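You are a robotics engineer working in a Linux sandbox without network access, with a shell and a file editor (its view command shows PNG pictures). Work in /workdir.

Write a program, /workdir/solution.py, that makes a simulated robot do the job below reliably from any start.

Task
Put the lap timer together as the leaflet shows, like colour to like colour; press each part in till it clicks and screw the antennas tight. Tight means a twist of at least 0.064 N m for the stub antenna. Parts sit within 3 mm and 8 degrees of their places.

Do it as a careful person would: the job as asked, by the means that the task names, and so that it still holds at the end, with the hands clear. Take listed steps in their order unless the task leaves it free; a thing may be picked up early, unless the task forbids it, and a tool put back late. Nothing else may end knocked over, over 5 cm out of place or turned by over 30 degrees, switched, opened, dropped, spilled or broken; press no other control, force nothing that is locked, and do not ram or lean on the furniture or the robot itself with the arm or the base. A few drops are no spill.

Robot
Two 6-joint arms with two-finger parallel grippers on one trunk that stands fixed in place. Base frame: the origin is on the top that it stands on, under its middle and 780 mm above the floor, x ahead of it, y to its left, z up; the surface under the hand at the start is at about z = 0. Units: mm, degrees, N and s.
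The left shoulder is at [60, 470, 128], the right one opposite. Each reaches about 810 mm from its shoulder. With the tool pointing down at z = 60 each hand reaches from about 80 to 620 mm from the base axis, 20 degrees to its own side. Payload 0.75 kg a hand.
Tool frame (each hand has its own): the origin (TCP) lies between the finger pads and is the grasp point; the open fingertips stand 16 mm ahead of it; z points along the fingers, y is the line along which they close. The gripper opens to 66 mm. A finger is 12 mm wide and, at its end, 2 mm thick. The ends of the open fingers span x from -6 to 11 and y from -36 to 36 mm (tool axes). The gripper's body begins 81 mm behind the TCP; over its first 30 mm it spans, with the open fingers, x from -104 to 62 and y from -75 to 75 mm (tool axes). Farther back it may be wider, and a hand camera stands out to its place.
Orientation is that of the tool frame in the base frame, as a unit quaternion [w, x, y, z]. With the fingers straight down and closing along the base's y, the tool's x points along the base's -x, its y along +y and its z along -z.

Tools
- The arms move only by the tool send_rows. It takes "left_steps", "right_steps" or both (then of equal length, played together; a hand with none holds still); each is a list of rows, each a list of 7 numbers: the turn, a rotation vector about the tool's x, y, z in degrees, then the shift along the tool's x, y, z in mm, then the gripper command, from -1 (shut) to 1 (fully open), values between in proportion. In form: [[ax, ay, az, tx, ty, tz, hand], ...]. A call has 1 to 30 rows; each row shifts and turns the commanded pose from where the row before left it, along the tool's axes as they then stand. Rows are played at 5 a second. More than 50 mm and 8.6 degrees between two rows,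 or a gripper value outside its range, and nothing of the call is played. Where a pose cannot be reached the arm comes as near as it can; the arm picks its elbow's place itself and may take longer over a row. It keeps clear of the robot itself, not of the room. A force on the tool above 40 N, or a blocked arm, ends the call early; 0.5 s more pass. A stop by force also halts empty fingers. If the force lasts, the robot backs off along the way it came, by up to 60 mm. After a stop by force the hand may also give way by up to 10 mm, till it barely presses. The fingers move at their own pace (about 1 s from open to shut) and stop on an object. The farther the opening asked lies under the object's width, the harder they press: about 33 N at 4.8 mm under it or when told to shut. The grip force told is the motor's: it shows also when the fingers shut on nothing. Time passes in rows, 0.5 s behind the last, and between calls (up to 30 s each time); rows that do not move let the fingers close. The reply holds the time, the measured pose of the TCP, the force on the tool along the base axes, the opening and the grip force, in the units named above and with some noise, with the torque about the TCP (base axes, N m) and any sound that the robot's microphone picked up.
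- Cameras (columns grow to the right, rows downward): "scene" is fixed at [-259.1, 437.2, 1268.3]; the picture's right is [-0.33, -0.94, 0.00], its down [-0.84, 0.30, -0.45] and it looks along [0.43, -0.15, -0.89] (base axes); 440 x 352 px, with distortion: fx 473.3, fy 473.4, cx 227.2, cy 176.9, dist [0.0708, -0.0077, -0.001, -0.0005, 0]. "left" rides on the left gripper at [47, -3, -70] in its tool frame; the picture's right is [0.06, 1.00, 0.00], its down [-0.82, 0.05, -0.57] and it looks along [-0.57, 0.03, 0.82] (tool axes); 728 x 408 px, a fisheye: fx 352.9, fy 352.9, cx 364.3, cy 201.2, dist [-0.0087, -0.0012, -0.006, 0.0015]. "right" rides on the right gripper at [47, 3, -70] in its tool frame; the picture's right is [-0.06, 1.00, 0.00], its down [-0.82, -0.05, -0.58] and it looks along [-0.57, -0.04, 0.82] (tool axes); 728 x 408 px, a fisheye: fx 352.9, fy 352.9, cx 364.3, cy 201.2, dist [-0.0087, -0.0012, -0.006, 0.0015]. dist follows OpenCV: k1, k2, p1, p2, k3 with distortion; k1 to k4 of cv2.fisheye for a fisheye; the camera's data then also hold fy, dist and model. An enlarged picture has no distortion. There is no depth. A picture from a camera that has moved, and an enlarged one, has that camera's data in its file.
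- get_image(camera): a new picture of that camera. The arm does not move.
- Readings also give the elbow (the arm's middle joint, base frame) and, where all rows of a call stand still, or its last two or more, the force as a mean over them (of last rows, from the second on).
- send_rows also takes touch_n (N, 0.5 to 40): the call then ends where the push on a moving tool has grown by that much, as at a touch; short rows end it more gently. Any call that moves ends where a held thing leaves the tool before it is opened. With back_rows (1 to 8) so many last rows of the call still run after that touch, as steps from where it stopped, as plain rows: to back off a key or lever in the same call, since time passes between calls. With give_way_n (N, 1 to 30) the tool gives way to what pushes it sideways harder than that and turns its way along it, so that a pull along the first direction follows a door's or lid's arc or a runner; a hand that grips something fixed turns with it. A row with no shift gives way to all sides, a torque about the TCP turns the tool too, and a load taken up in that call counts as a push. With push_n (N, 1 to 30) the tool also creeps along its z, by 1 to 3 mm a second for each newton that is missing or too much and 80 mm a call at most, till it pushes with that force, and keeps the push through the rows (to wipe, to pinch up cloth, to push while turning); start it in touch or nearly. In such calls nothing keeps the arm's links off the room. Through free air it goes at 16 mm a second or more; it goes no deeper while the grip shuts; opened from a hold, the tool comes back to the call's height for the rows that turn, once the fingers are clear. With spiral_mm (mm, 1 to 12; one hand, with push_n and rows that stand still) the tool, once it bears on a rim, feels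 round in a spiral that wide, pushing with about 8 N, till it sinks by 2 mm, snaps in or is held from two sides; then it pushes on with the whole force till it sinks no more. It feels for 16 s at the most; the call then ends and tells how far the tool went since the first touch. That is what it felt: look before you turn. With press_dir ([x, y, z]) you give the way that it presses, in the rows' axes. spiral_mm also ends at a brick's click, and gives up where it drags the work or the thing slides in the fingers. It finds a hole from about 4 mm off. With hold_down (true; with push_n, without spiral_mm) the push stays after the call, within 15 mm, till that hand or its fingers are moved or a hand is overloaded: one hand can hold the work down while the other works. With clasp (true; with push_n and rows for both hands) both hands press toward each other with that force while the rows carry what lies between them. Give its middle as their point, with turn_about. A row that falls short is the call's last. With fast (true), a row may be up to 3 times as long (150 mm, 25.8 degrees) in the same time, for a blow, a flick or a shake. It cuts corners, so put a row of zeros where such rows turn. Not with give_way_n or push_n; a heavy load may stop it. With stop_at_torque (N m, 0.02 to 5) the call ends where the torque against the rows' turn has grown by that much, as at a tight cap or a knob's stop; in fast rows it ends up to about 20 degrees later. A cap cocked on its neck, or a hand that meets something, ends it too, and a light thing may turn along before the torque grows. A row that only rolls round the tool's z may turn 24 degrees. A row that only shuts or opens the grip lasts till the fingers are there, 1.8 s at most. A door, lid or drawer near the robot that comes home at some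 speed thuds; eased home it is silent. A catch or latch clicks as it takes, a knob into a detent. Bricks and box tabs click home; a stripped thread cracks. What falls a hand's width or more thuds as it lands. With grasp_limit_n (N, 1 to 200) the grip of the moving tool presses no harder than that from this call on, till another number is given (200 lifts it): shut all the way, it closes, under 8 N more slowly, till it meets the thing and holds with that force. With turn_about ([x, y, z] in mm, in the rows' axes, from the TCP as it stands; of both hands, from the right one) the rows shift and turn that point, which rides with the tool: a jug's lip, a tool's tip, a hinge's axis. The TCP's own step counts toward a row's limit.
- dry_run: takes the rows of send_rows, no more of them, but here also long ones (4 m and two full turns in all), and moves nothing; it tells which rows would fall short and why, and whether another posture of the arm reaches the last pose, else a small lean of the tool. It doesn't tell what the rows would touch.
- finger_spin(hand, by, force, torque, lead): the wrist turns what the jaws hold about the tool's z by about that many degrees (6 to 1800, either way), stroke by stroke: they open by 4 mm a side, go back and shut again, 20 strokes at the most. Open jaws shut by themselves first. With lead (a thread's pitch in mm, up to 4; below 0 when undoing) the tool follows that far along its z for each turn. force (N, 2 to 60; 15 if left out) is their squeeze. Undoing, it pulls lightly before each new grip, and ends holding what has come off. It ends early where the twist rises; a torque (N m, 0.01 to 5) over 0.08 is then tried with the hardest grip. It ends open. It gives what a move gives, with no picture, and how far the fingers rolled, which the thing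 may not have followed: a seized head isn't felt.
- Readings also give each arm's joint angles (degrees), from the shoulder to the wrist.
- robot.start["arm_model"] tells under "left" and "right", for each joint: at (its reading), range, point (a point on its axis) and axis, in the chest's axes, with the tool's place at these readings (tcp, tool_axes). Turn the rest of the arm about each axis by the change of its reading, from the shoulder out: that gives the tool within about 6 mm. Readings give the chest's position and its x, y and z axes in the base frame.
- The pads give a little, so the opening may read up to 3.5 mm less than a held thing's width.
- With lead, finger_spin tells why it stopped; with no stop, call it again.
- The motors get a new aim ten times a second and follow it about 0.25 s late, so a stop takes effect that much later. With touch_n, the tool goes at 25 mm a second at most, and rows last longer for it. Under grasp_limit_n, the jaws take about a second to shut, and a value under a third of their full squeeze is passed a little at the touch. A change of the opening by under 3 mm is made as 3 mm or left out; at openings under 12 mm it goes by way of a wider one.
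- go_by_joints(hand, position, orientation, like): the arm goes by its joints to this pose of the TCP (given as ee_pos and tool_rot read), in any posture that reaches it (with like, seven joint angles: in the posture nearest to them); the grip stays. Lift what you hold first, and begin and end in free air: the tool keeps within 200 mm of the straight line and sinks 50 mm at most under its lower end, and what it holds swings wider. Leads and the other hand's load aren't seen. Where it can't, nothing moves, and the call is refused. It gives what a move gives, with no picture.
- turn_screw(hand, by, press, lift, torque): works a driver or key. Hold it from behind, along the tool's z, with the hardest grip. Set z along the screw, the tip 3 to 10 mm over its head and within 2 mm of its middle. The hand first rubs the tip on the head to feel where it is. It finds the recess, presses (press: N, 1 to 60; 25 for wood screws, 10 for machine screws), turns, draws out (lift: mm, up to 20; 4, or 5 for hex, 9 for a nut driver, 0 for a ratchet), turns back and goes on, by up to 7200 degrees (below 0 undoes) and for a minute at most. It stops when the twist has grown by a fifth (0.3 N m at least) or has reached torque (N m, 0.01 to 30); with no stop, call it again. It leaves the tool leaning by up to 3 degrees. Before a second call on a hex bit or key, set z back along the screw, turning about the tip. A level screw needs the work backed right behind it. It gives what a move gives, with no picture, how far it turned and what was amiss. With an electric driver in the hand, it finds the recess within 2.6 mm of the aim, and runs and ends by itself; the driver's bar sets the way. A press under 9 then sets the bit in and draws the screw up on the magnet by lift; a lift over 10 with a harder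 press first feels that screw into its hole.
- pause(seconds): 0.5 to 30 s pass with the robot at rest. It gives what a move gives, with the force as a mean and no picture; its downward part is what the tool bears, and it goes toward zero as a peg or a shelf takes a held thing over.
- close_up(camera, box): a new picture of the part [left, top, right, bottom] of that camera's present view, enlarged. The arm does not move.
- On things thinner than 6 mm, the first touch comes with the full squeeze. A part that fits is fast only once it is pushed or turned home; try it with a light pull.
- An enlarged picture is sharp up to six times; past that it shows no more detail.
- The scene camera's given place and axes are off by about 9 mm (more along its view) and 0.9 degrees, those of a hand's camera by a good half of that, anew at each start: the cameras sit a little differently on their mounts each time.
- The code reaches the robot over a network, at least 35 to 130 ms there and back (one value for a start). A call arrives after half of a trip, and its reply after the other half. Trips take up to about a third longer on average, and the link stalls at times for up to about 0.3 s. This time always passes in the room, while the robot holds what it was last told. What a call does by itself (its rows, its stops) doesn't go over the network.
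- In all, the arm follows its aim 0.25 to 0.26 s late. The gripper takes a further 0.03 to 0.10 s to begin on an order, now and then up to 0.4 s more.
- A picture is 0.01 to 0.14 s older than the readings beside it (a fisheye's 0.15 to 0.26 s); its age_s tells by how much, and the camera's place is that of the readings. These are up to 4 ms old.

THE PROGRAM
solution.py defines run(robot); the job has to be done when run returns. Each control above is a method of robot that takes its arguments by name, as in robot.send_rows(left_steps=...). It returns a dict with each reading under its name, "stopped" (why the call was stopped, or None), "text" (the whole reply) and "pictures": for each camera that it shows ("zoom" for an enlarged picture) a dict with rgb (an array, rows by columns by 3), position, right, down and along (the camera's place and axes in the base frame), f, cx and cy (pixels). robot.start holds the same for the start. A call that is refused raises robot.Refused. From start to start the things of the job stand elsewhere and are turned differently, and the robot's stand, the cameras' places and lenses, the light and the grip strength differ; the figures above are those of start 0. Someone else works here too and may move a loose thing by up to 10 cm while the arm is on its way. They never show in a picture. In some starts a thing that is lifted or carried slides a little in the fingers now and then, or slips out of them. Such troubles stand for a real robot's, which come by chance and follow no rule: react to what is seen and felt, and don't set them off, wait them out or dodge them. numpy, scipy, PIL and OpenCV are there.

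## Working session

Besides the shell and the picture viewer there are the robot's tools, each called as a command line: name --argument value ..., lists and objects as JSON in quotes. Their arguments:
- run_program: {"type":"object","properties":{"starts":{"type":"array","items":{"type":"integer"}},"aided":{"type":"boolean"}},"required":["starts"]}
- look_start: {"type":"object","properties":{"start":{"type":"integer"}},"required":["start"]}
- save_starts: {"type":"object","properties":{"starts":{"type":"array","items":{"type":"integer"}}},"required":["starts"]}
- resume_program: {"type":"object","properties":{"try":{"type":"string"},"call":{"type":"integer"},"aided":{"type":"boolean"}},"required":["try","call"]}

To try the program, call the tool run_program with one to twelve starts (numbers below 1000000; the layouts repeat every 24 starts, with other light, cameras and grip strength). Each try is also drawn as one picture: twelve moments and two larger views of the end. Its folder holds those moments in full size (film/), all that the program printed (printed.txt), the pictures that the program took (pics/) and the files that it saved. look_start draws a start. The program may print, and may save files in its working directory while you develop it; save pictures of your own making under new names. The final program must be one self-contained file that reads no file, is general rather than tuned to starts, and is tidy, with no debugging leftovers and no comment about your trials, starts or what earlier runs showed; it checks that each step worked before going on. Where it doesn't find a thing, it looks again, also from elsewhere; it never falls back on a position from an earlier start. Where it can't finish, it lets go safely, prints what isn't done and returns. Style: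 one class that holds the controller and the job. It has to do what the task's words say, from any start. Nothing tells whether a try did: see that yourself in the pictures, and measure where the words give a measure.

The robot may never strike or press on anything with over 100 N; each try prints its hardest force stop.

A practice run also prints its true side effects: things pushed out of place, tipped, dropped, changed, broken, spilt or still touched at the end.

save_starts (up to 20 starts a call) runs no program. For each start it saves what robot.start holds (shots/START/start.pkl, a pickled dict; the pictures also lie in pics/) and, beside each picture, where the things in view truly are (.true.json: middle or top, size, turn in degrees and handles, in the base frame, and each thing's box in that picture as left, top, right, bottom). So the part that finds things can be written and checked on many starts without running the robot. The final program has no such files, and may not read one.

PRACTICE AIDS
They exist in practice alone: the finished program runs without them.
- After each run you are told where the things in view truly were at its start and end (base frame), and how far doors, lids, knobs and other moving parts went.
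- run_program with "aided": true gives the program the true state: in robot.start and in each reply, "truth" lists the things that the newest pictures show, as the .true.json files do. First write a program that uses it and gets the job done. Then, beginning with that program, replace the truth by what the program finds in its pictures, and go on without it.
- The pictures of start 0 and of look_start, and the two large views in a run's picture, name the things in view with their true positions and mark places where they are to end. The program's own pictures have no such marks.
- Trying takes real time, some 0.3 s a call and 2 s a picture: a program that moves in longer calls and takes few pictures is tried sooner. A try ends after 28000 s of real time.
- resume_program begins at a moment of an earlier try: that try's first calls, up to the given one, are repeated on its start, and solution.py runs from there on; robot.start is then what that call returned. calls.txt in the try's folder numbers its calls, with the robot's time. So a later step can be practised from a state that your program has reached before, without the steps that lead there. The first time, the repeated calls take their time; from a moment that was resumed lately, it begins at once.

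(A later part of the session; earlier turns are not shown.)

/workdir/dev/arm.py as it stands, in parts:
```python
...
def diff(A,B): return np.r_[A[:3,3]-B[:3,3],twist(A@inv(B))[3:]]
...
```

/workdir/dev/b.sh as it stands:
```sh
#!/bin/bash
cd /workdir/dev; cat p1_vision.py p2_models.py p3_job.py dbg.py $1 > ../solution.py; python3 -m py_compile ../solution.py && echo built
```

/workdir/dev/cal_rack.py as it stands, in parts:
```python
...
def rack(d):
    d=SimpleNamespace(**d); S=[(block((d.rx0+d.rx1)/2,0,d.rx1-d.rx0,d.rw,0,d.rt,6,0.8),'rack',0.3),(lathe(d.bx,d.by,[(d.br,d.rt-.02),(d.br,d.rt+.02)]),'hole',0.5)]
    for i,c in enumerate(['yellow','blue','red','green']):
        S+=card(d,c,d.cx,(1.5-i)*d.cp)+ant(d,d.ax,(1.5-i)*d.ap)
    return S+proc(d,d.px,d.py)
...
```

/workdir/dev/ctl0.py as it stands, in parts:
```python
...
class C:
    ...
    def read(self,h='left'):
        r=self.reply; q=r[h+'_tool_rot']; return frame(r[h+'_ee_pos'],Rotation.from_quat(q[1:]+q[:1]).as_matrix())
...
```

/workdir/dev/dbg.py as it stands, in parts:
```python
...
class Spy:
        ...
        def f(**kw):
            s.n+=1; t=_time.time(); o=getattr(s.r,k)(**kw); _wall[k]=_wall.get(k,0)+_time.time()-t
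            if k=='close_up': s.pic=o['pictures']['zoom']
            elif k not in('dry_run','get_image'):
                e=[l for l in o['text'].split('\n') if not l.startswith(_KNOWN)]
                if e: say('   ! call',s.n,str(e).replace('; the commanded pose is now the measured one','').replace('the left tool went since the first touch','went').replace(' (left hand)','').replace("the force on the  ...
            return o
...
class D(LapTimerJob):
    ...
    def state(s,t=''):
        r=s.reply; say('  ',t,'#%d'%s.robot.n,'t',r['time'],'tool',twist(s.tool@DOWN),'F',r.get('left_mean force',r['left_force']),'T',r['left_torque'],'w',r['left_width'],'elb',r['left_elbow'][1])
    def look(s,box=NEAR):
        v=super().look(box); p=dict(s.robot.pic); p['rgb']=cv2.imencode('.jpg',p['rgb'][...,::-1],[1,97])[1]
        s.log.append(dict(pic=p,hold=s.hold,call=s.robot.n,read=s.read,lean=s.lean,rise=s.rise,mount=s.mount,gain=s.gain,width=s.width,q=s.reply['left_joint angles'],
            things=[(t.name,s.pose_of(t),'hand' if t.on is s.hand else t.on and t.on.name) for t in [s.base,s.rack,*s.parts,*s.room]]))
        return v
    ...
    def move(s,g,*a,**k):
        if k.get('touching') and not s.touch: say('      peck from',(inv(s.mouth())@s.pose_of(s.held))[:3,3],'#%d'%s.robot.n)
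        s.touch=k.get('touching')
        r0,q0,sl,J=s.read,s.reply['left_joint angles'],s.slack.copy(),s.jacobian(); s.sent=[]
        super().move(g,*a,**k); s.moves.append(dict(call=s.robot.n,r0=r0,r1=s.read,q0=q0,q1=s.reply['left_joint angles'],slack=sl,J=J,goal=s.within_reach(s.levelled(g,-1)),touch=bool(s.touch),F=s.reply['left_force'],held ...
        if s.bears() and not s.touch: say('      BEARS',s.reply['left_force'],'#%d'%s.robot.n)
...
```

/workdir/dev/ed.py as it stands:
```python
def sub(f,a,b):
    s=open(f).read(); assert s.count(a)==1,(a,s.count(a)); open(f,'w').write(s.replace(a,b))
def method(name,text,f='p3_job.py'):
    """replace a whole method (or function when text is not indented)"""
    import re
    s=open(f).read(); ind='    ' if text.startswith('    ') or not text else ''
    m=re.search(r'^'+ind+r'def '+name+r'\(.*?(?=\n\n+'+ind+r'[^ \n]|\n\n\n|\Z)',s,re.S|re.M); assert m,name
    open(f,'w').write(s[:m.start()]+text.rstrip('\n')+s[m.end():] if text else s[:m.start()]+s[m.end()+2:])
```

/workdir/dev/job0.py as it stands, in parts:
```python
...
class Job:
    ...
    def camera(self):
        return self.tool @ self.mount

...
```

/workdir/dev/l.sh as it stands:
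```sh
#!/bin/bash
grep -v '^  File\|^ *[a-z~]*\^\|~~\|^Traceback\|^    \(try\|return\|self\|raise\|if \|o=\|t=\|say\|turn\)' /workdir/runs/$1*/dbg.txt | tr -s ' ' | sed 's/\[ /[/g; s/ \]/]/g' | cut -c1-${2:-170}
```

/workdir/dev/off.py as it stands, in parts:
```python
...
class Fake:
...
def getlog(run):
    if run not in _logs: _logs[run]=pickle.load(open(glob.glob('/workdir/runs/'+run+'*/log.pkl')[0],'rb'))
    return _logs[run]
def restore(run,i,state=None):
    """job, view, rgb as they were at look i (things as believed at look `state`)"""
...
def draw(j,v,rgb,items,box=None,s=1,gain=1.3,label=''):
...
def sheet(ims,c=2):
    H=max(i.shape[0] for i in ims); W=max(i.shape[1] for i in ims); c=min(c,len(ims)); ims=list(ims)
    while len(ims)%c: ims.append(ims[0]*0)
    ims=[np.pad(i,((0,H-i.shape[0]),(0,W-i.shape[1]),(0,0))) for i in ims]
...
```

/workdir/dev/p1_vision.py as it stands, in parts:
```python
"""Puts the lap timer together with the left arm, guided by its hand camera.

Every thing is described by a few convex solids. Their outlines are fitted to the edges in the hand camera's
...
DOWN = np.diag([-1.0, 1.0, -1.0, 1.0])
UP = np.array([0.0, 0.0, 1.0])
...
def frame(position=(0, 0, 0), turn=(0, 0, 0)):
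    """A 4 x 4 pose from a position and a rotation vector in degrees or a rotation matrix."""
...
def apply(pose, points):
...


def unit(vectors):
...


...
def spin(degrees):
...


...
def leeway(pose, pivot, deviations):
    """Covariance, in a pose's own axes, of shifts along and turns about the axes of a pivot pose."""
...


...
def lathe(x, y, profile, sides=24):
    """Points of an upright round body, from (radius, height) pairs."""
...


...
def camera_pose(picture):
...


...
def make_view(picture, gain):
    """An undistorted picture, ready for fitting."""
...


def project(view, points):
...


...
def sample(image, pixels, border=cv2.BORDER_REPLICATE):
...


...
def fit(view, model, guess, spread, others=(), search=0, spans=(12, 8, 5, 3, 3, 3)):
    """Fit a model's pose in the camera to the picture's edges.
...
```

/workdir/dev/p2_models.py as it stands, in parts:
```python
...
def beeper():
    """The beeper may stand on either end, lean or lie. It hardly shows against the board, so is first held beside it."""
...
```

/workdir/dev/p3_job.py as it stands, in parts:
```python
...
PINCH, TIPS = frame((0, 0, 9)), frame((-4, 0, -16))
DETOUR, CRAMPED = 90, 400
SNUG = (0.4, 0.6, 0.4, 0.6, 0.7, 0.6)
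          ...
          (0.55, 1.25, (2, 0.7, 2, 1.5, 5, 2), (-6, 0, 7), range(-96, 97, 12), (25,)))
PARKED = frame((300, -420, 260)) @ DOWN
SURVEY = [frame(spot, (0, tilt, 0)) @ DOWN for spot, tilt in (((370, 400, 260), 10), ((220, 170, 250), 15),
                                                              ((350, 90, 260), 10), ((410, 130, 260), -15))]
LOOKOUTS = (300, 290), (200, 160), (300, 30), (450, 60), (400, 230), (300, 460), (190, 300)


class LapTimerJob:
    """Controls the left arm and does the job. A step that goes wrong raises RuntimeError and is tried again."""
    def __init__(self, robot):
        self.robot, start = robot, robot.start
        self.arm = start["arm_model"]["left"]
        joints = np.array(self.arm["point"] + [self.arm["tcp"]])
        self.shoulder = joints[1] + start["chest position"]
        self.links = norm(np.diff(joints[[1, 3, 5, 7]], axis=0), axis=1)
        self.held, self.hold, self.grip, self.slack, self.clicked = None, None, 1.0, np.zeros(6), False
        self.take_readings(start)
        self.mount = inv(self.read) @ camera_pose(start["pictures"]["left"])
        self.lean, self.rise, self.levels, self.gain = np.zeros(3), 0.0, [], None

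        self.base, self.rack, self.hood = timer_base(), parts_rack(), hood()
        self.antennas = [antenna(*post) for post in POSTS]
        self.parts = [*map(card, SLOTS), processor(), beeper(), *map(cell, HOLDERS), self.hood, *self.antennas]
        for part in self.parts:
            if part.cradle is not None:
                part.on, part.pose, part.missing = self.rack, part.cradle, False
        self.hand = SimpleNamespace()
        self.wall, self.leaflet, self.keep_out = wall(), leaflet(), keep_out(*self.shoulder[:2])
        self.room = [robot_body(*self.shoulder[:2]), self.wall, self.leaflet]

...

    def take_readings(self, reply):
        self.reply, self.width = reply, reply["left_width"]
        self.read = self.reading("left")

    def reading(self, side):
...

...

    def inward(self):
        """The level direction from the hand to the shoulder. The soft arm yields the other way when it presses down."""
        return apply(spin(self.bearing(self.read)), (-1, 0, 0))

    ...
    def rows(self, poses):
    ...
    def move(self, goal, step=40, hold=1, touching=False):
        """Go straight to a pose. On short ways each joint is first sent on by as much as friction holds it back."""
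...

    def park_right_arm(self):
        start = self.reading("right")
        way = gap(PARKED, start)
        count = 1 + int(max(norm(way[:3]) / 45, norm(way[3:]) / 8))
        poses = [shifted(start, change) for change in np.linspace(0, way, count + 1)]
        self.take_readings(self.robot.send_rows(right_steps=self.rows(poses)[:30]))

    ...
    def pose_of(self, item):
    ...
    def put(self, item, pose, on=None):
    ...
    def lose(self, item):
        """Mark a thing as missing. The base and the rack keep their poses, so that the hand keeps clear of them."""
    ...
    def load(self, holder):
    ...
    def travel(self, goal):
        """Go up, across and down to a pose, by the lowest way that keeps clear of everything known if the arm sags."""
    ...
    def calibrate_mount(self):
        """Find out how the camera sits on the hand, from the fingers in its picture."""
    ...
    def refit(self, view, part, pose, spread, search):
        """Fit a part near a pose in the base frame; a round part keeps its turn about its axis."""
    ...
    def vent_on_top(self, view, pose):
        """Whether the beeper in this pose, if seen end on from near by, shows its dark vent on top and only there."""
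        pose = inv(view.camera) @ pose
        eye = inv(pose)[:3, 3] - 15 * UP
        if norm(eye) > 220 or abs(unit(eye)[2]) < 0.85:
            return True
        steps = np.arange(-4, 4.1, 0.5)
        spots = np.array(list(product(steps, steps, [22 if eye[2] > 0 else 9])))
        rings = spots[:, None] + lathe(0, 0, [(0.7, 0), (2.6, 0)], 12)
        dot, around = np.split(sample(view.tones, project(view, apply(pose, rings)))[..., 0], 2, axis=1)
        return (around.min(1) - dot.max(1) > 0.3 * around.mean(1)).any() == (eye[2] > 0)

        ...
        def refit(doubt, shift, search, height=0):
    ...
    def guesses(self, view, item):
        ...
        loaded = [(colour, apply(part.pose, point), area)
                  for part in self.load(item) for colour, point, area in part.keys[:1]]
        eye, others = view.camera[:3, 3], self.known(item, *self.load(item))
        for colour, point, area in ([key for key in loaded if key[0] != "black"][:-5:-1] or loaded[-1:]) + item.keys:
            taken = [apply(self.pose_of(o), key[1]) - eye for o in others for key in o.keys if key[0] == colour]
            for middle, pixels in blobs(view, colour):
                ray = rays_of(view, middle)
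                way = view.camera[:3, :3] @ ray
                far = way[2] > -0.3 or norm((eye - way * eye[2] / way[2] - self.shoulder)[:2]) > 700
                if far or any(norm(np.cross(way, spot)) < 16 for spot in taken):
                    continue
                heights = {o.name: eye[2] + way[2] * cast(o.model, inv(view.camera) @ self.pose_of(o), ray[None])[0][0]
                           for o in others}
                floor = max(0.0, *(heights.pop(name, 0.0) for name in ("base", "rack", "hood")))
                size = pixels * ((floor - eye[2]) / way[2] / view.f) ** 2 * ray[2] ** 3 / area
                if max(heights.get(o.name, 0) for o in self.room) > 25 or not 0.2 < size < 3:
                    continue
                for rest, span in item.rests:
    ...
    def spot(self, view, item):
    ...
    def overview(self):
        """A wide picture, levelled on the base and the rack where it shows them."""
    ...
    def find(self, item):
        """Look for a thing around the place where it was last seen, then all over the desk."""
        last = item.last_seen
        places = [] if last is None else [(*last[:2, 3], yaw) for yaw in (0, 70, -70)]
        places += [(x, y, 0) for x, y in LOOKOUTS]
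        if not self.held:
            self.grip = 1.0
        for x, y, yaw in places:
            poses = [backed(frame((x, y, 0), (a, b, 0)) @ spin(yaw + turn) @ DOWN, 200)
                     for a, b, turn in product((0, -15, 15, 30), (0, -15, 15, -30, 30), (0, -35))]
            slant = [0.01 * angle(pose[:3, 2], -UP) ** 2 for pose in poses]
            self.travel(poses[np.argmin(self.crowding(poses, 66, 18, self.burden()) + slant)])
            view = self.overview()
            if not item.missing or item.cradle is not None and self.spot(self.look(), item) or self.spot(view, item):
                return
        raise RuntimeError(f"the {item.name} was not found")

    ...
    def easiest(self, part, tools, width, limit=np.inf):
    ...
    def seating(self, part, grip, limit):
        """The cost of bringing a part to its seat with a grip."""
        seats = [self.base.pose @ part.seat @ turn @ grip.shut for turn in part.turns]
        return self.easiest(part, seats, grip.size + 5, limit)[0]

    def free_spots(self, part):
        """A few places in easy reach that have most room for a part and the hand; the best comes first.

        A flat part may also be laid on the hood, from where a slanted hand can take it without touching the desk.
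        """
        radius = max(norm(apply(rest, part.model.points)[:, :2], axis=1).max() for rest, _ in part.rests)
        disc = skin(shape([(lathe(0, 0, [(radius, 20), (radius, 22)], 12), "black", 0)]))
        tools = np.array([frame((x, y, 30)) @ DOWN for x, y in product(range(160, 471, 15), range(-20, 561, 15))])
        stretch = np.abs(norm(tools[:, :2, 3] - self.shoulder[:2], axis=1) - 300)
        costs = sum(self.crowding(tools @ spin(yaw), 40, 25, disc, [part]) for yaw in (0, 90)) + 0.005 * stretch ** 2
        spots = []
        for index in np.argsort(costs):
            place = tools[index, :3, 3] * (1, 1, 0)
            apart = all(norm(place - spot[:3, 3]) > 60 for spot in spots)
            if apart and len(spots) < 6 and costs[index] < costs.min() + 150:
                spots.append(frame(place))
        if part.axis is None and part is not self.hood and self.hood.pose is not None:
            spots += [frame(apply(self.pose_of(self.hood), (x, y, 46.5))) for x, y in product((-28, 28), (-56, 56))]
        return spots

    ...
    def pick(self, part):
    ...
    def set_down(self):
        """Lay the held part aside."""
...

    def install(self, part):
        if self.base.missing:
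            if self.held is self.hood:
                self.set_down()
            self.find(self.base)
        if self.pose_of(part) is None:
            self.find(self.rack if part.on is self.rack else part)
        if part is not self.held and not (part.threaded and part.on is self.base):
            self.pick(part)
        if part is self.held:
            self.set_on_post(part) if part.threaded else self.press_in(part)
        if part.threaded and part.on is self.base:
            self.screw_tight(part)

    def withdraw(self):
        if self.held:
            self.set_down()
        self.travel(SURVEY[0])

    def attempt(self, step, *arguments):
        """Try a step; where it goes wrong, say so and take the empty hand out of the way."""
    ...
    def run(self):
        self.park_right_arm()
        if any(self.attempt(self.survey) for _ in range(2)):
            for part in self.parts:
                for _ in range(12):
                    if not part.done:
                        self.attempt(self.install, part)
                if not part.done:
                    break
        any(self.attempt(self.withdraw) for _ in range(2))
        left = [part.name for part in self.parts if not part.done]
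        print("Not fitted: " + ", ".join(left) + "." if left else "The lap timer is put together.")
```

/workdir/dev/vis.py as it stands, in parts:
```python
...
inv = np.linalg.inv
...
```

```bash
cd /workdir/dev; ./l.sh 061_start153 170 | awk '/===== cell/{f=1} f' | grep -v ' base \| rack ' | head -50; cat off.py; grep WALL ../runs/061*/dbg.txt | cut -c1-150
```

```text
===== cell #203 p59
 grip cost 294 SHOVE -1 tool [300.2 -42.7 24.7 11.8 -14.4 -2.5] open 0 13.5s
 travelled 10s #204 t 283.9 tool [281. -60.5 112.7 9.4 -16.6 -2.9] F [-2.94, 8.83, -0.77] T [-0.19, 0.05, -0.06] w 0.0 elb 204.0
 p60 seek cell 0.94 [348.8 -45.6 3.7 1. 0.4 87.] 0s
 grip cost 222 tool [342.5 -50.9 14.6 -35.3 -11.6 171.3] open 28 6.2s
 travelled 10s #207 t 296.4 tool [306.3 -59.9 77.5 -34.4 -13.5 171.3] F [3.45, -10.75, -0.76] T [-0.04, 0.06, 0.01] w 28.0 elb 208.9
 p61 sight 1.00/235 [348.5 -42. 3.8 1.4 0.8 87.8]
 p62 sight 0.99/279 [348. -41.4 3.7 1.6 0.9 88.]
 p63 sight 0.94/395 [348.9 -42.6 4.2 2.2 1.5 88.]
 reached [1.3 0.5 -0.4]
 grip #217 t 306.5 tool [341.4 -47. 13.6 -34.3 -12.1 172.3] F [4.7, -12.25, 0.0] T [0.08, -0.09, -0.02] w 16.9 elb 212.9
 ! call 219 ['stopped in row 4: the held thing left the tool']
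TROUBLE the cell slipped out of the fingers
===== cell #220 p64
 travelled 7s #221 t 317.8 tool [350. 8.5 184.1 -13.9 -3.9 -34.9] F [7.54, -10.81, 2.36] T [0.15, 0.05, 0.01] w 66.0 elb 310.0
 p64 seek cell 0.00 None 0s
 travelled 3s #223 t 321.4 tool [348.9 9.4 193.3 -14.8 4.6 35.] F [7.91, -10.24, 2.42] T [0.11, 0.11, -0.06] w 66.0 elb 315.2
 p65 seek cell 0.00 None 0s
 travelled 4s #225 t 326.0 tool [346.4 9.7 203.1 -15.1 -8.6 -69.2] F [-4.45, 5.98, -2.65] T [-0.09, -0.04, 0.02] w 66.0 elb 317.0
 p66 seek cell 0.00 None 0s
 travelled 3s #227 t 329.3 tool [302.8 287.8 198.7 -0.8 0.1 -35.4] F [4.39, -3.42, 0.71] T [-0.12, -0.1, 0.01] w 66.0 elb 473.0
 p67 seek cell 0.00 None 0s
 travelled 3s #229 t 331.9 tool [198.3 163.3 199.8 1.9 0.7 -34.7] F [-2.3, 4.25, -2.67] T [-0.12, -0.07, 0.02] w 66.0 elb 443.0
 p68 seek cell 0.00 None 0s
 travelled 3s #231 t 334.7 tool [300.2 29.9 198.1 -0.2 -0.3 -34.8] F [-4.0, 7.34, -2.76] T [-0.09, -0.13, 0.04] w 66.0 elb 302.9
 p69 seek cell 0.00 None 0s
 travelled 3s #233 t 337.4 tool [399.6 60.7 195.4 4.4 -14.4 -34.7] F [4.63, -5.37, 2.43] T [0.03, 0.1, 0.01] w 66.0 elb 315.1
 p70 seek cell 0.00 None 0s
 travelled 5s #237 t 342.3 tool [398.3 230.1 198.9 -0. -0.2 -35.2] F [6.85, -4.86, 1.94] T [0.17, 0.11, -0.01] w 66.0 elb 410.9
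 p71 seek cell 0.00 None 0s
 travelled 5s #241 t 347.4 tool [300.6 460.5 201.6 0.1 -0. 0.1] F [-0.31, 0.16, 2.56] T [-0.04, 0.16, -0.06] w 66.0 elb 469.9
 p72 seek cell 0.00 None 0s
 travelled 3s #243 t 350.1 tool [239.8 301.7 187.1 -4.5 14.8 -34.8] F [-3.42, 2.05, -2.42] T [-0.04, -0.14, 0.06] w 66.0 elb 479.0
 p73 seek cell 0.00 None 0s
TROUBLE the cell was not found
===== cell #244 p74
 travelled 3s #245 t 353.4 tool [348.8 9.1 192. -14.3 -4.1 -34.8] F [-4.37, 5.71, -1.99] T [0.02, 0.1, -0.06] w 66.0 elb 313.0
 p74 seek cell 0.00 None 0s
 travelled 3s #247 t 357.3 tool [351.3 6.4 191.2 -14.5 4.8 34.6] F [1.85, -2.45, 1.25] T [0.11, 0.13, -0.05] w 66.0 elb 312.1
 p75 seek cell 0.00 None 0s
 travelled 4s #249 t 362.1 tool [295.5 -44.1 197.2 8.9 -13.1 -69.4] F [-4.06, 11.33, -4.18] T [-0.11, 0.01, -0.06] w 66.0 elb 238.0
 p76 seek cell 0.00 None 0s
 travelled 3s #251 t 365.8 tool [301.3 289.7 198.4 -0.4 -0.8 -35.] F [4.96, -3.18, 0.98] T [-0.04, -0.18, -0.01] w 66.0 elb 475.2
 p77 seek cell 0.00 None 0s
 travelled 2s #253 t 368.5 tool [198.3 162.6 201.7 1. 0. -34.9] F [-2.12, 4.36, -2.79] T [-0.1, -0.08, 0.02] w 66.0 elb 443.1
 p78 seek cell 0.00 None 0s
 travelled 2s #255 t 371.2 tool [299.8 27.1 198.3 -0.1 0.6 -35.] F [-3.77, 6.66, -3.18] T [-0.16, -0.1, 0.0] w 66.0 elb 298.0
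 p79 seek cell 0.00 None 0s
 travelled 2s #257 t 373.9 tool [398.9 61.5 189.3 5.1 -13.7 -34.7] F [6.93, -9.39, 1.95] T [0.06, 0.16, 0.04] w 66.0 elb 314.0
 p80 seek cell 0.00 None 0s
"""offline harness: replays recorded survey pictures"""
import sys,pickle,json,glob,time
sys.path.insert(0,'/workdir')
from mont import mont
exec(''.join(open('/workdir/dev/'+f).read() for f in('p1_vision.py','p2_models.py','p3_job.py')))
np.set_printoptions(precision=1,suppress=True,linewidth=170)
def truth(n):
    T=json.load(open(glob.glob('/workdir/shots/%d/pics/*scene*.true.json'%(n%24))[0])); return T if isinstance(T,list) else T.get('things',T)
def picture(l): return dict(rgb=l['rgb'],right=l['told'][:3,0],down=l['told'][:3,1],along=l['told'][:3,2],position=l['told'][:3,3],f=l['f'],cx=l['centre'][0],cy=l['centre'][1])
class Fake:
    def __init__(s,n,log): s.start=pickle.load(open('/workdir/shots/%d/start.pkl'%n,'rb')); s.log=log; s.queue=[]
    def close_up(s,camera,box): return dict(pictures=dict(zoom=picture(s.log[s.queue.pop(0)])))
def overlay(view,rgb,items,box=None,s=1,gain=1.3):
    x,y,w,h=box or (0,0,*view.size)
    im=cv2.resize(cv2.convertScaleAbs(rgb[y:y+h,x:x+w,::-1],alpha=gain),None,fx=s,fy=s,interpolation=cv2.INTER_CUBIC)
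    for k,(M,p) in enumerate(items):
        m=outline(view,M,p,[t for i,t in enumerate(items) if i!=k])
        for q in (project(view,apply(p,m.points))-(x,y)+0.5)*s-0.5: cv2.circle(im,(int(q[0]*8),int(q[1]*8)),6,(255,255,0),-1,cv2.LINE_AA,3)
    return im
_logs={}
def getlog(run):
    if run not in _logs: _logs[run]=pickle.load(open(glob.glob('/workdir/runs/'+run+'*/log.pkl')[0],'rb'))
    return _logs[run]
def restore(run,i,state=None):
    """job, view, rgb as they were at look i (things as believed at look `state`)"""
    log=getlog(run); l=log[i]; j=LapTimerJob(Fake(0,[]))
    j.read,j.lean,j.rise,j.mount,j.gain,j.width=l['read'],l['lean'],l['rise'],l['mount'],l['gain'],l['width']
    j.hold=l.get('hold'); j.levels=[(j.read,j.lean,j.rise)]; j.reply=dict(j.reply); j.reply['left_joint angles']=l['q']
    T=log[i if state is None else state]['things']; items=[j.base,j.rack,*j.parts,*j.room]
    for it,(n,p,on) in zip(items,T):
        on=dict(hand=j.hand,base=j.base,rack=j.rack).get(on)
        j.put(it,p,on if p is not None else None); it.seen_close=p
    rgb=np.ascontiguousarray(cv2.imdecode(l['pic']['rgb'],1)[...,::-1]); v=make_view(dict(l['pic'],rgb=rgb),j.gain)
    v.camera,v.fingers=j.tool@j.mount,shape(finger_solids(j.width)); return j,v,rgb
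def draw(j,v,rgb,items,box=None,s=1,gain=1.3,label=''):
    x,y,w,h=box or (0,0,*v.size)
    im=cv2.resize(cv2.convertScaleAbs(rgb[y:y+h,x:x+w,::-1],alpha=gain),None,fx=s,fy=s,interpolation=cv2.INTER_CUBIC if s>=1 else cv2.INTER_AREA)
    for it in items:
        p=inv(v.camera)@j.pose_of(it); m=outline(v,j.whole(it),p,j.backdrop(v,it)); px=project(v,apply(p,m.points))
        if not len(px): continue
        o,st=match(v,m,px,2)
        for q,good in zip((px-(x,y)+0.5)*s-0.5,(st>0.5)&(abs(o)<1.5)): cv2.circle(im,(int(q[0]*8),int(q[1]*8)),6,(255,255,0) if good else (255,0,255),-1,cv2.LINE_AA,3)
    cv2.putText(im,label,(3,14),0,0.5,(0,255,255),1); return im
def sheet(ims,c=2):
    H=max(i.shape[0] for i in ims); W=max(i.shape[1] for i in ims); c=min(c,len(ims)); ims=list(ims)
    while len(ims)%c: ims.append(ims[0]*0)
    ims=[np.pad(i,((0,H-i.shape[0]),(0,W-i.shape[1]),(0,0))) for i in ims]
    cv2.imwrite('/workdir/v/a.png',np.vstack([np.hstack(ims[k:k+c]) for k in range(0,len(ims),c)]))
def after(run,i,items=None,**k):
    """picture i with the outlines as they were believed after it had been used"""
    j,v,rgb=restore(run,i); j2,_,_=restore(run,i+1)
    j.lean,j.rise=j2.lean,j2.rise; j.base.pose=j2.base.pose; j.rack.pose=j2.rack.pose; v.camera=j.tool@j.mount
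    if j2.held and j.held: j.held.pose=j2.held.pose
    return draw(j,v,rgb,items(j) if items else [j.base]+([j.held] if j.held else []),label='p%d'%i,**k)
../runs/061_start148/dbg.txt:WALL 1907 {'send_rows': 1414, 'close_up': 309} cpu 102 calls 717 pics 156 t 1046.1
../runs/061_start149/dbg.txt:WALL 1906 {'send_rows': 1348, 'close_up': 307} cpu 135 calls 664 pics 147 t 1025.5
../runs/061_start150/dbg.txt:WALL 2012 {'send_rows': 1444, 'close_up': 316} cpu 143 calls 691 pics 156 t 1084.0
../runs/061_start151/dbg.txt:WALL 1832 {'send_rows': 1347, 'close_up': 287} cpu 107 calls 653 pics 141 t 1037.2
../runs/061_start152/dbg.txt:WALL 1941 {'send_rows': 1377, 'close_up': 320} cpu 130 calls 705 pics 156 t 1083.7
../runs/061_start153/dbg.txt:WALL 1278 {'send_rows': 694, 'close_up': 367} cpu 127 calls 485 pics 174 t 703.6
../runs/061_start154/dbg.txt:WALL 1746 {'send_rows': 1287, 'close_up': 282} cpu 94 calls 626 pics 141 t 958.2
../runs/061_start155/dbg.txt:WALL 1398 {'send_rows': 730, 'close_up': 253} cpu 277 calls 391 pics 113 t 746.5
../runs/061_start156/dbg.txt:WALL 1993 {'send_rows': 1458, 'close_up': 297} cpu 124 calls 699 pics 147 t 1063.2
../runs/061_start157/dbg.txt:WALL 1910 {'send_rows': 1403, 'close_up': 290} cpu 121 calls 685 pics 145 t 1059.6
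../runs/061_start158/dbg.txt:WALL 1898 {'send_rows': 1399, 'close_up': 318} cpu 103 calls 712 pics 154 t 1106.0
../runs/061_start159/dbg.txt:WALL 2044 {'send_rows': 1532, 'close_up': 300} cpu 118 calls 693 pics 143 t 1060.9
```

```bash
cd /workdir/dev; cat > t.py <<'EOF'
from off import *
ims=[]
for i in (55,61,67,72,81,82):
    j,v,rgb=restore('061_start155',i); p=j.parts[5]
    if p.pose is None: j,v,rgb=restore('061_start155',i); p=j.parts[5]; j.put(p,getlog('061_start155')[i+1]['things'][7][1])
    pose=j.pose_of(p); f=j.refit(v,p,pose,leeway(pose,pose,(4,4,2,1,1,3)),20)
    q=inv(v.camera)@f.pose; eye=inv(q)[:3,3]-15*UP
    print(i,f.score,eye,unit(eye)[2],j.vent_on_top(v,f.pose))
    c=project(v,apply(q,(0,0,15))).astype(int); x,y=np.clip(c-200,0,v.size-400)
    j.put(p,f.pose); ims.append(draw(j,v,rgb,[p],(x,y,400,400),1,2.2,'p%d'%i))
sheet(ims,3)
EOF
python3 t.py; ./l.sh 061_start155 190 | awk '/===== beeper #295/{f=1} f' | grep -v ' base \| rack \|travelled' | head -40
```

```text
55 0.8747498676965283 [  0.9   2.5 123.8] 0.9997622588466096 False
61 1.0 [-9.9  0.5 97.5] 0.9948646794333746 False
67 0.8946135578269933 [  7.3   8.7 102.7] 0.9939585112280244 False
72 0.8915844996337351 [ -0.2   3.  123. ] 0.9997043086030705 False
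81 0.29679229906763605 [-191.1  -48.2  -64.9] -0.31270755076808104 True
82 0.15934221178630362 [-142.9   44.7   32.5] 0.211834041696205 True
===== beeper #295 p83
 p83 seek beeper 0.75 [147.4 103.8 3.1 -76.8 2. 161.] 1s
 grip cost 467 DETOUR tool [137.7 107.1 24.6 -12.7 9.2 6.5] open 31 10.4s
 p85 seek beeper 0.74 [147.4 104.7 5.5 -73.2 4.8 153.1] 1s
 grip cost 452 DETOUR tool [137.8 108.4 25.1 -10. 9.8 -1.9] open 42 10.1s
 p86 sight 0.77/155 0.77/156 [147.1 105.3 5.6 -72.1 6.1 153.1]
 p87 sight 0.64/191 0.06/190 [146.7 105.2 5.6 -72.7 7. 152.5]
 p88 sight 0.52/227 0.04/227 [146.5 105.5 5.3 -72.7 6.7 152.6]
 reached [0.3 0.1 -0.2]
 grip #310 t 575.2 tool [136.7 109. 24.8 -11.2 10.3 -3.3] F [-0.24, 0.21, 2.73] T [0.05, 0.11, -0.03] w 20.4 elb 357.0
SET DOWN
 ! call 316 ["stopped in row 10: touch"]
===== beeper #319 p90
 grip cost 186 tool [163.3 136.7 23.2 -34.9 -27.4 -98.9] open 42 0.4s
 p91 seek beeper 0.92 [151.6 124.9 12.5 -58.1 75.6 57.3] 1s
 grip cost 416 tool [158.3 149.1 20.4 -48.9 -38. -96.9] open 31 7.4s
 p92 sight 0.92/152 [149.1 124.2 13.5 -57.9 75.7 57.1]
 p93 sight 0.86/180 [149. 124.4 13.5 -57.7 75.7 56.9]
 p94 sight 0.96/184 None
TROUBLE the beeper is not where it was
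===== beeper #338 p95
 p95 seek beeper 0.94 [153.5 123.2 10. -61.8 73.7 61.6] 1s
 grip cost 539 tool [157.9 147.9 17.9 -46.7 -39.3 -92.] open 31 7.5s
 p97 seek beeper 0.88 [150.1 123.5 13.6 -57. 76.4 57.2] 1s
 grip cost 566 tool [157.2 147.6 21.4 -49.7 -37. -97.3] open 31 8.5s
 p98 sight 0.88/155 [149.6 124.3 12.8 -57.5 76.4 57.5]
 p99 sight 0.88/183 [149.2 124.2 12.9 -57.2 76.3 57.5]
 p100 sight 0.93/165 None
TROUBLE the beeper is not where it was
===== beeper #357 p101
 p101 seek beeper 0.88 [152.2 123.6 10.2 -58.5 75.5 58.4] 0s
 grip cost 806 tool [158.1 146.3 16.9 -48.7 -37.8 -95.8] open 42 7.9s
 p103 seek beeper 0.88 [151.3 124.2 13.6 -58.6 75.5 58.8] 1s
 grip cost 687 tool [157.1 147. 20.3 -48.7 -37.7 -95.4] open 42 7.9s
 p104 sight 0.93/155 [149.9 124. 13.5 -57.6 76.3 57.6]
 p105 sight 0.86/184 [149.6 124.4 13.3 -58. 75.9 58.1]
 p106 sight 0.82/163 0.06/163 None
TROUBLE the beeper is not where it was
===== beeper #373 p107
 p107 seek beeper 0.89 [153. 123. 10.1 -61.4 73.9 61.2] 0s
```

View /workdir/v/a.png

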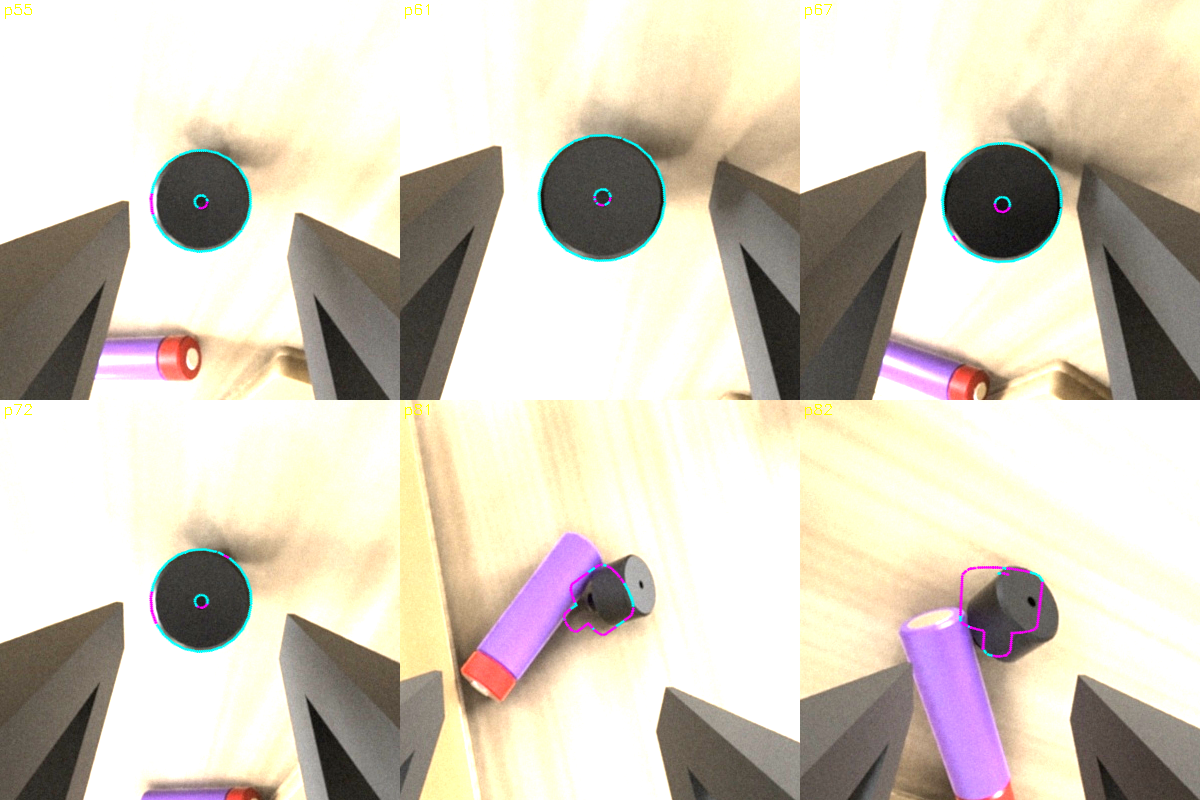

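```bash
cd /workdir/dev; cat > t68.py <<'EOF'
from off import *
import os
def contrast(view,pose,up,r0=0.7,r1=2.6):
    steps=np.arange(-4,4.1,0.5); spots=np.array(list(product(steps,steps,[22 if up else 9])))
    rings=spots[:,None]+lathe(0,0,[(r0,0),(r1,0)],12)
    dot,around=np.split(sample(view.tones,project(view,apply(pose,rings)))[...,0],2,axis=1)
    c=(around.min(1)-dot.max(1))/around.mean(1); c2=(np.percentile(around,20,axis=1)-dot.mean(1))/around.mean(1)
    return c.max(),c2.max(),around[c.argmax()].mean(),dot[c.argmax()].mean()
out=[];crops=[]
for d in sorted(glob.glob('/workdir/runs/06[1]_*')+glob.glob('/workdir/runs/05[5-9]_*')):
    run=os.path.basename(d)
    if not os.path.exists(d+'/log.pkl'): continue
    log=pickle.load(open(d+'/log.pkl','rb')); n=0
    for i,l in enumerate(log[:-1]):
        name,p,on=l['things'][7]
        if p is None or on is not None or len(l['pic']['rgb'])==0: continue
        j=SimpleNamespace(**l); lean=frame(turn=apply(spin(np.degrees(np.arctan2(l['read'][1,3]-470,l['read'][0,3]-60))),l['lean']))
        cam=frame(l['read'][:3,3]+l['rise']*UP,(lean@l['read'])[:3,:3])@l['mount']
        q=inv(cam)@p; eye=inv(q)[:3,3]-15*UP
        if norm(eye)>220 or abs(unit(eye)[2])<0.85 or unit(q[:3,3])[2]<0.85: continue
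        rgb=np.ascontiguousarray(cv2.imdecode(l['pic']['rgb'],1)[...,::-1]); v=make_view(dict(l['pic'],rgb=rgb),l['gain'])
        f=fit(v,beeper().model,q,leeway(q,q,(5,5,5,2,2,2)),[],40)
        if f.score<0.7: continue
        c=contrast(v,f.pose,eye[2]>0); out.append((run,i,eye[2]>0,norm(eye),*c)); 
        m=project(v,apply(f.pose,(0,0,18))); crops.append(cv2.convertScaleAbs(cv2.getRectSubPix(rgb,(130,130),tuple(m))[...,::-1],alpha=3))
pickle.dump((out,crops),open('vent3.pkl','wb'))
for up in (True,False):
    o=sorted([x for x in out if x[2]==up],key=lambda x:x[4]*(1 if up else -1)); print(up,len(o))
    for x in o[:22 if up else 10]: print('  ',x[0],x[1],'d %.0f c %.2f c2 %.2f around %.0f dot %.0f'%x[3:])
EOF
time python3 t68.py
```

```text
True 169
   055_start123 87 d 139 c -0.03 c2 0.06 around 41 dot 27
   055_start123 59 d 139 c -0.02 c2 0.07 around 44 dot 30
   055_start123 79 d 139 c -0.00 c2 0.09 around 28 dot 24
   055_start123 95 d 139 c 0.03 c2 0.12 around 25 dot 20
   055_start123 71 d 141 c 0.05 c2 0.11 around 26 dot 22
   057_start135 70 d 98 c 0.10 c2 0.24 around 46 dot 34
   061_start155 67 d 103 c 0.13 c2 0.41 around 17 dot 10
   061_start155 94 d 102 c 0.18 c2 0.41 around 21 dot 14
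   061_start155 106 d 100 c 0.18 c2 0.34 around 19 dot 13
   057_start135 69 d 116 c 0.20 c2 0.39 around 45 dot 27
   061_start155 100 d 102 c 0.20 c2 0.38 around 22 dot 13
   061_start155 72 d 123 c 0.22 c2 0.32 around 25 dot 16
   061_start155 55 d 124 c 0.23 c2 0.37 around 28 dot 17
   057_start135 68 d 146 c 0.24 c2 0.42 around 51 dot 28
   061_start155 61 d 101 c 0.24 c2 0.37 around 32 dot 20
   057_start126 56 d 122 c 0.27 c2 0.40 around 25 dot 15
   056_start123 17 d 93 c 0.28 c2 0.50 around 69 dot 44
   061_start155 66 d 123 c 0.31 c2 0.37 around 24 dot 13
   061_start155 71 d 153 c 0.32 c2 0.37 around 30 dot 19
   061_start155 60 d 122 c 0.33 c2 0.46 around 28 dot 15
   061_start155 59 d 149 c 0.33 c2 0.51 around 32 dot 16
   061_start155 65 d 152 c 0.34 c2 0.42 around 31 dot 18
False 4
   055_start123 63 d 144 c 0.11 c2 0.41 around 31 dot 17
   056_start123 3 d 142 c 0.08 c2 0.43 around 32 dot 17
   056_start123 4 d 116 c 0.01 c2 0.37 around 36 dot 22
   056_start123 5 d 91 c -0.04 c2 0.26 around 42 dot 37
real	0m16.231s
user	0m15.212s
sys	0m1.245s
```

```bash
cd /workdir/dev; cp p1_vision.py old/p1_061.py; cp p2_models.py old/p2_061.py; cp p3_job.py old/p3_061.py
sed -i 's/c2=(np.percentile(around,20,axis=1)-dot.mean(1))/c2=(around.min(1)-dot.mean(1))/; s/key=lambda x:x\[4\]/key=lambda x:x[5]/; s/22 if up else 10/12 if up else 10/' t68.py; python3 t68.py; grep -n 'left' p3_job.py; cat x4.py; python3 - <<'EOF'
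import json,glob
for n in (0,9,11):
    T=json.load(open(glob.glob('/workdir/shots/%d/pics/*scene*.true.json'%n)[0])); T=T if isinstance(T,list) else T.get('things',T)
    print(n,[(t['name'],t['centre'],t.get('size')) for t in T if t['centre'][1]<-60])
EOF
grep -n ' 21[5-9]\| 220' ../runs/061_start153/calls.txt | head -8 | cut -c1-150
```

```text
True 169
   055_start123 59 d 139 c -0.02 c2 0.02 around 44 dot 30
   055_start123 87 d 139 c -0.03 c2 0.04 around 41 dot 27
   055_start123 79 d 139 c -0.00 c2 0.05 around 28 dot 24
   055_start123 95 d 139 c 0.03 c2 0.08 around 25 dot 20
   055_start123 71 d 141 c 0.05 c2 0.10 around 26 dot 22
   057_start135 70 d 98 c 0.10 c2 0.21 around 46 dot 34
   061_start155 72 d 123 c 0.22 c2 0.26 around 25 dot 16
   061_start155 106 d 100 c 0.18 c2 0.30 around 19 dot 13
   061_start155 67 d 103 c 0.13 c2 0.30 around 17 dot 10
   057_start126 56 d 122 c 0.27 c2 0.32 around 25 dot 15
   061_start155 55 d 124 c 0.23 c2 0.32 around 28 dot 17
   061_start155 100 d 102 c 0.20 c2 0.33 around 22 dot 13
False 4
   056_start123 3 d 142 c 0.08 c2 0.33 around 32 dot 17
   055_start123 63 d 144 c 0.11 c2 0.28 around 31 dot 17
   056_start123 4 d 116 c 0.01 c2 0.23 around 36 dot 22
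   056_start123 5 d 91 c -0.04 c2 0.11 around 42 dot 37
19:    """Controls the left arm and does the job. A step that goes wrong raises RuntimeError and is tried again."""
23:        self.arm = start["arm_model"]["left"]
29:        self.mount = inv(self.read) @ camera_pose(start["pictures"]["left"])
45:        self.reply, self.width = reply, reply["left_width"]
46:        self.read = self.reading("left")
74:            turn = self.reply["left_joint angles"][j] - self.arm["at"][j]
100:            self.take_readings(self.robot.send_rows(left_steps=rows[first:first + 30], **options))
127:        turns, left = (np.linalg.solve(self.jacobian(), gap(goal, pose)) for pose in (start, self.read))
128:        self.slack = self.slack + lead + left
130:            followed = np.sign(turns) * (turns - left) > 0.08
134:        return self.reply["left_force"][2] > 13
268:        picture = self.robot.close_up(camera="left", box=box)["pictures"]["zoom"]
720:        A fallen part shows poorly to a slanted hand; it is left to the close look to tell whether it is still there.
876:        """Look at a part that the hand has left on the base; gives how far it is from its seat."""
930:        count, before = int(abs(degrees) / step) + 1, self.reply["left_joint angles"][6]
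932:        return before - self.reply["left_joint angles"][6]
936:        self.roll(self.reply["left_joint angles"][6] - span / 2, 23)
941:            raise RuntimeError("the antenna left its post")
1006:        left = [part.name for part in self.parts if not part.done]
1007:        print("Not fitted: " + ", ".join(left) + "." if left else "The lap timer is put together.")
def run(robot):
    j=D(robot,RUN,CALL)
    def f():
        for k,p in SEEN.items(): j.put(j.parts[k],frame(p)); j.lose(j.parts[k])
        for part in j.parts[:UPTO]:
            for _ in range(8):
                if not part.done: j.attempt(j.install,part)
        j.attempt(j.withdraw)
    j.go(f)
0 [('flight battery', [367.0, -250.0, 19.0], [36.0, 76.0, 38.0])]
9 [('flight battery', [367.0, -250.0, 19.0], [36.0, 76.0, 38.0]), ('anticlockwise spare propeller', [482.0, -191.0, 4.0], [106.0, 112.0, 8.0])]
11 [('flight battery', [367.0, -250.0, 19.0], [36.0, 76.0, 38.0])]
156:156 215.7 s send_rows
157:157 215.8 s close_up
158:158 220.1 s send_rows
```

```bash
cd /workdir/dev; cat > e.py <<'EOF'
from ed import *
a,b,c='p1_vision.py','p2_models.py','p3_job.py'
sub(c,'''        return (around.min(1) - dot.max(1) > 0.3 * around.mean(1)).any() == (eye[2] > 0)''',
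'''        contrast = ((around.min(1) - dot.mean(1)) / around.mean(1)).max()
        return contrast > 0.15 if eye[2] > 0 else contrast < 0.45''')
sub(a,'''"""Puts the lap timer together with the left arm, guided by its hand camera.
''','''"""Puts the lap timer together with the left arm, guided by its hand camera; the right arm fetches what rolls away.
''')
sub(c,'DETOUR, CRAMPED = 90, 400','DETOUR, CRAMPED, REACH = 90, 400, 650')
sub(c,'''PARKED = frame((300, -420, 260)) @ DOWN
''','')
sub(c,'''LOOKOUTS = (300, 290), (200, 160), (300, 30), (450, 60), (400, 230), (300, 460), (190, 300)
''','''PARKED = dict(left=SURVEY[0], right=frame((300, -420, 260)) @ DOWN)
LOOKOUTS = dict(left=((300, 290), (200, 160), (300, 30), (450, 60), (400, 230), (300, 460), (190, 300)),
                right=((300, -40), (440, -110), (230, -170), (430, -260)))
''')
sub(c,'''    """Controls the left arm and does the job. A step that goes wrong raises RuntimeError and is tried again."""''',
'''    """Controls one arm at a time and does the job. A step that goes wrong raises RuntimeError and is tried again."""''')
sub(c,'''        self.robot, start = robot, robot.start
        self.arm = start["arm_model"]["left"]
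        joints = np.array(self.arm["point"] + [self.arm["tcp"]])
        self.shoulder = joints[1] + start["chest position"]
        self.links = norm(np.diff(joints[[1, 3, 5, 7]], axis=0), axis=1)
        self.held, self.hold, self.grip, self.slack, self.clicked = None, None, 1.0, np.zeros(6), False
        self.take_readings(start)
        self.mount = inv(self.read) @ camera_pose(start["pictures"]["left"])
        self.lean, self.rise, self.levels, self.gain = np.zeros(3), 0.0, [], None
''','''        self.robot, self.reply, self.side = robot, robot.start, None
        self.held, self.hold, self.clicked = None, None, False
        self.learnt = {side: (inv(self.reading(side)) @ camera_pose(robot.start["pictures"][side]), None, np.zeros(3), 0, [])
                       for side in PARKED}
        self.use("left")
''')
sub(c,'''    def take_readings(self, reply):
        self.reply, self.width = reply, reply["left_width"]
        self.read = self.reading("left")
''','''    def use(self, side):
        """Make one arm the working arm; what the pictures have shown about the other is kept for its next turn."""
        if self.side:
            self.learnt[self.side] = self.mount, self.gain, self.lean, self.rise, self.levels
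        self.mount, self.gain, self.lean, self.rise, self.levels = self.learnt[side]
        self.side, self.arm, self.grip, self.slack = side, self.robot.start["arm_model"][side], 1.0, np.zeros(6)
        joints = np.array(self.arm["point"] + [self.arm["tcp"]])
        self.shoulder = joints[1] + self.robot.start["chest position"]
        self.links = norm(np.diff(joints[[1, 3, 5, 7]], axis=0), axis=1)
        self.take_readings(self.reply)

    def take_readings(self, reply):
        self.reply, self.width = reply, reply[self.side + "_width"]
        self.read, self.angles = self.reading(self.side), reply[self.side + "_joint angles"]
''')
s=open(c).read().replace('self.reply["left_joint angles"]','self.angles'); open(c,'w').write(s)
sub(c,'self.robot.send_rows(left_steps=rows[first:first + 30], **options)','self.robot.send_rows(**{self.side + "_steps": rows[first:first + 30]}, **options)')
sub(c,'self.reply["left_force"][2]','self.reply[self.side + "_force"][2]')
sub(c,'camera="left"','camera=self.side')
method('park_right_arm','')
sub(c,'''    def inward(self):''','''    def reaches(self, spot):
        return norm(spot[:2] - self.shoulder[:2]) < REACH

    def inward(self):''')
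sub(c,'''                far = way[2] > -0.3 or norm((eye - way * eye[2] / way[2] - self.shoulder)[:2]) > 700
''','''                x, y, _ = eye - way * eye[2] / min(way[2], -0.01)
                far = way[2] > -0.3 or norm((x, y) - self.shoulder[:2]) > REACH + 50 or y < -400
''')
sub(c,'''        places = [] if last is None else [(*last[:2, 3], yaw) for yaw in (0, 70, -70)]
        places += [(x, y, 0) for x, y in LOOKOUTS]
''','''        places = [(*last[:2, 3], yaw) for yaw in (0, 70, -70)] if last is not None and self.reaches(last[:, 3]) else []
        places += [(x, y, 0) for x, y in LOOKOUTS[self.side]]
''')
sub(c,'''        """The cost of bringing a part to its seat with a grip."""
        seats = [self.base.pose @ part.seat @ turn @ grip.shut for turn in part.turns]
        return self.easiest(part, seats, grip.size + 5, limit)[0]
''','''        """The cost of bringing a part to its seat with a grip; none for the right arm, which only lays parts aside."""
        seats = [self.base.pose @ part.seat @ turn @ grip.shut for turn in part.turns]
        return self.easiest(part, seats, grip.size + 5, limit)[0] if self.side == "left" else 0.0
''')
sub(c,'''        """A few places in easy reach that have most room for a part and the hand; the best comes first.''',
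'''        """A few places in easy reach of the left arm that have most room for a part and the hand; the best comes first.''')
sub(c,'range(-20, 561, 15))])','range(-110, 561, 15))])')
sub(c,'''        stretch = np.abs(norm(tools[:, :2, 3] - self.shoulder[:2], axis=1) - 300)''','''        stretch = np.abs(norm(tools[:, :2, 3] - np.abs(self.shoulder[:2]), axis=1) - 300)''')
sub(c,'''        if self.pose_of(part) is None:
            self.find(self.rack if part.on is self.rack else part)
''','''        if part.on is self.rack and self.rack.pose is None:
            self.find(self.rack)
        if part.missing:
            self.attempt(self.find, part)
        if part.on is None and (part.missing or not self.reaches(part.pose[:, 3])):
            self.with_right_arm(self.fetch, part)
            if part.missing or not self.reaches(part.pose[:, 3]):
                raise RuntimeError(f"the {part.name} was not brought back")
''')
sub(c,'''    def install(self, part):''','''    def fetch(self, part):
        """Look for a part beyond the left arm's reach, and lay it where the left arm gets to it."""
        self.move(frame((*LOOKOUTS[self.side][0], 260)) @ DOWN)
        self.calibrate_mount()
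        self.overview()
        if not part.missing:
            self.lose(part)
        self.find(part)
        self.pick(part)
        if self.held:
            self.set_down()

    def with_right_arm(self, step, *arguments):
        self.withdraw()
        self.use("right")
        self.attempt(step, *arguments)
        any(self.attempt(self.withdraw) for _ in range(2))
        self.use("left")

    def install(self, part):''')
sub(c,'''        self.travel(SURVEY[0])
''','''        self.travel(PARKED[self.side])
''')
sub(c,'''        self.park_right_arm()
''','''        self.use("right")
        self.attempt(self.move, PARKED["right"])
        self.use("left")
''')
d='dbg.py'
s=open(d).read()
s=s.replace("r.get('left_mean force',r['left_force'])","r.get(s.side+'_mean force',r[s.side+'_force'])").replace("r['left_torque']","r[s.side+'_torque']").replace("r['left_width']","s.width").replace("r['left_elbow']","r[s.side+'_elbow']").replace("s.reply['left_joint angles']","s.angles").replace("s.reply['left_force']","s.reply[s.side+'_force']")
s=s.replace("s.log.append(dict(pic=p,","s.log.append(dict(side=s.side,pic=p,")
open(d,'w').write(s)
sub('off.py',"j=LapTimerJob(Fake(0,[]))\n","j=LapTimerJob(Fake(0,[])); j.use(l.get('side','left'))\n")
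sub('off.py',"j.reply['left_joint angles']=l['q']","j.angles=l['q']")
EOF
python3 e.py; awk 'length>121{print FILENAME":"FNR": "$0}' p1_vision.py p2_models.py p3_job.py; grep -n '^21[6-9] \|^22[01] ' ../runs/061_start153/calls.txt; grep -n "def check_grip" -A14 p3_job.py
```

```text
p3_job.py:25:         self.learnt = {side: (inv(self.reading(side)) @ camera_pose(robot.start["pictures"][side]), None, np.zeros(3), 0, [])
216:216 305.0 s close_up
217:217 306.5 s send_rows
218:218 308.2 s send_rows
219:219 310.6 s send_rows
220:220 312.0 s send_rows
221:221 317.8 s send_rows
158:    def check_grip(self):
159-        part = self.held
160-        if part and self.reply["stopped"]:
161-            self.send(self.still(4))
162-        if part and self.width < part.size - 6:
163-            self.lose(part)
164-            raise RuntimeError(f"the {part.name} slipped out of the fingers")
165-
166-    # What is where
167-
168-    def pose_of(self, item):
169-        if item.on is None:
170-            return item.pose
171-        carrier = self.tool if item.on is self.hand else item.on.pose
172-        return None if carrier is None else carrier @ item.pose
```

```bash
cd /workdir/dev; cat > e.py <<'EOF'
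from ed import *
c='p3_job.py'
sub(c,'''        self.learnt = {side: (inv(self.reading(side)) @ camera_pose(robot.start["pictures"][side]), None, np.zeros(3), 0, [])
                       for side in PARKED}
''','''        mounts = {side: inv(self.reading(side)) @ camera_pose(robot.start["pictures"][side]) for side in PARKED}
        self.learnt = {side: (mount, None, np.zeros(3), 0.0, []) for side, mount in mounts.items()}
''')
EOF
python3 e.py; sed -i 's/range(8)/range(3)/' x4.py; ./b.sh x4.py; echo "RUN,CALL,SEEN,UPTO='061_start153',220,{6:(349,-42,9)},7" >> ../solution.py
```

```text
built
```

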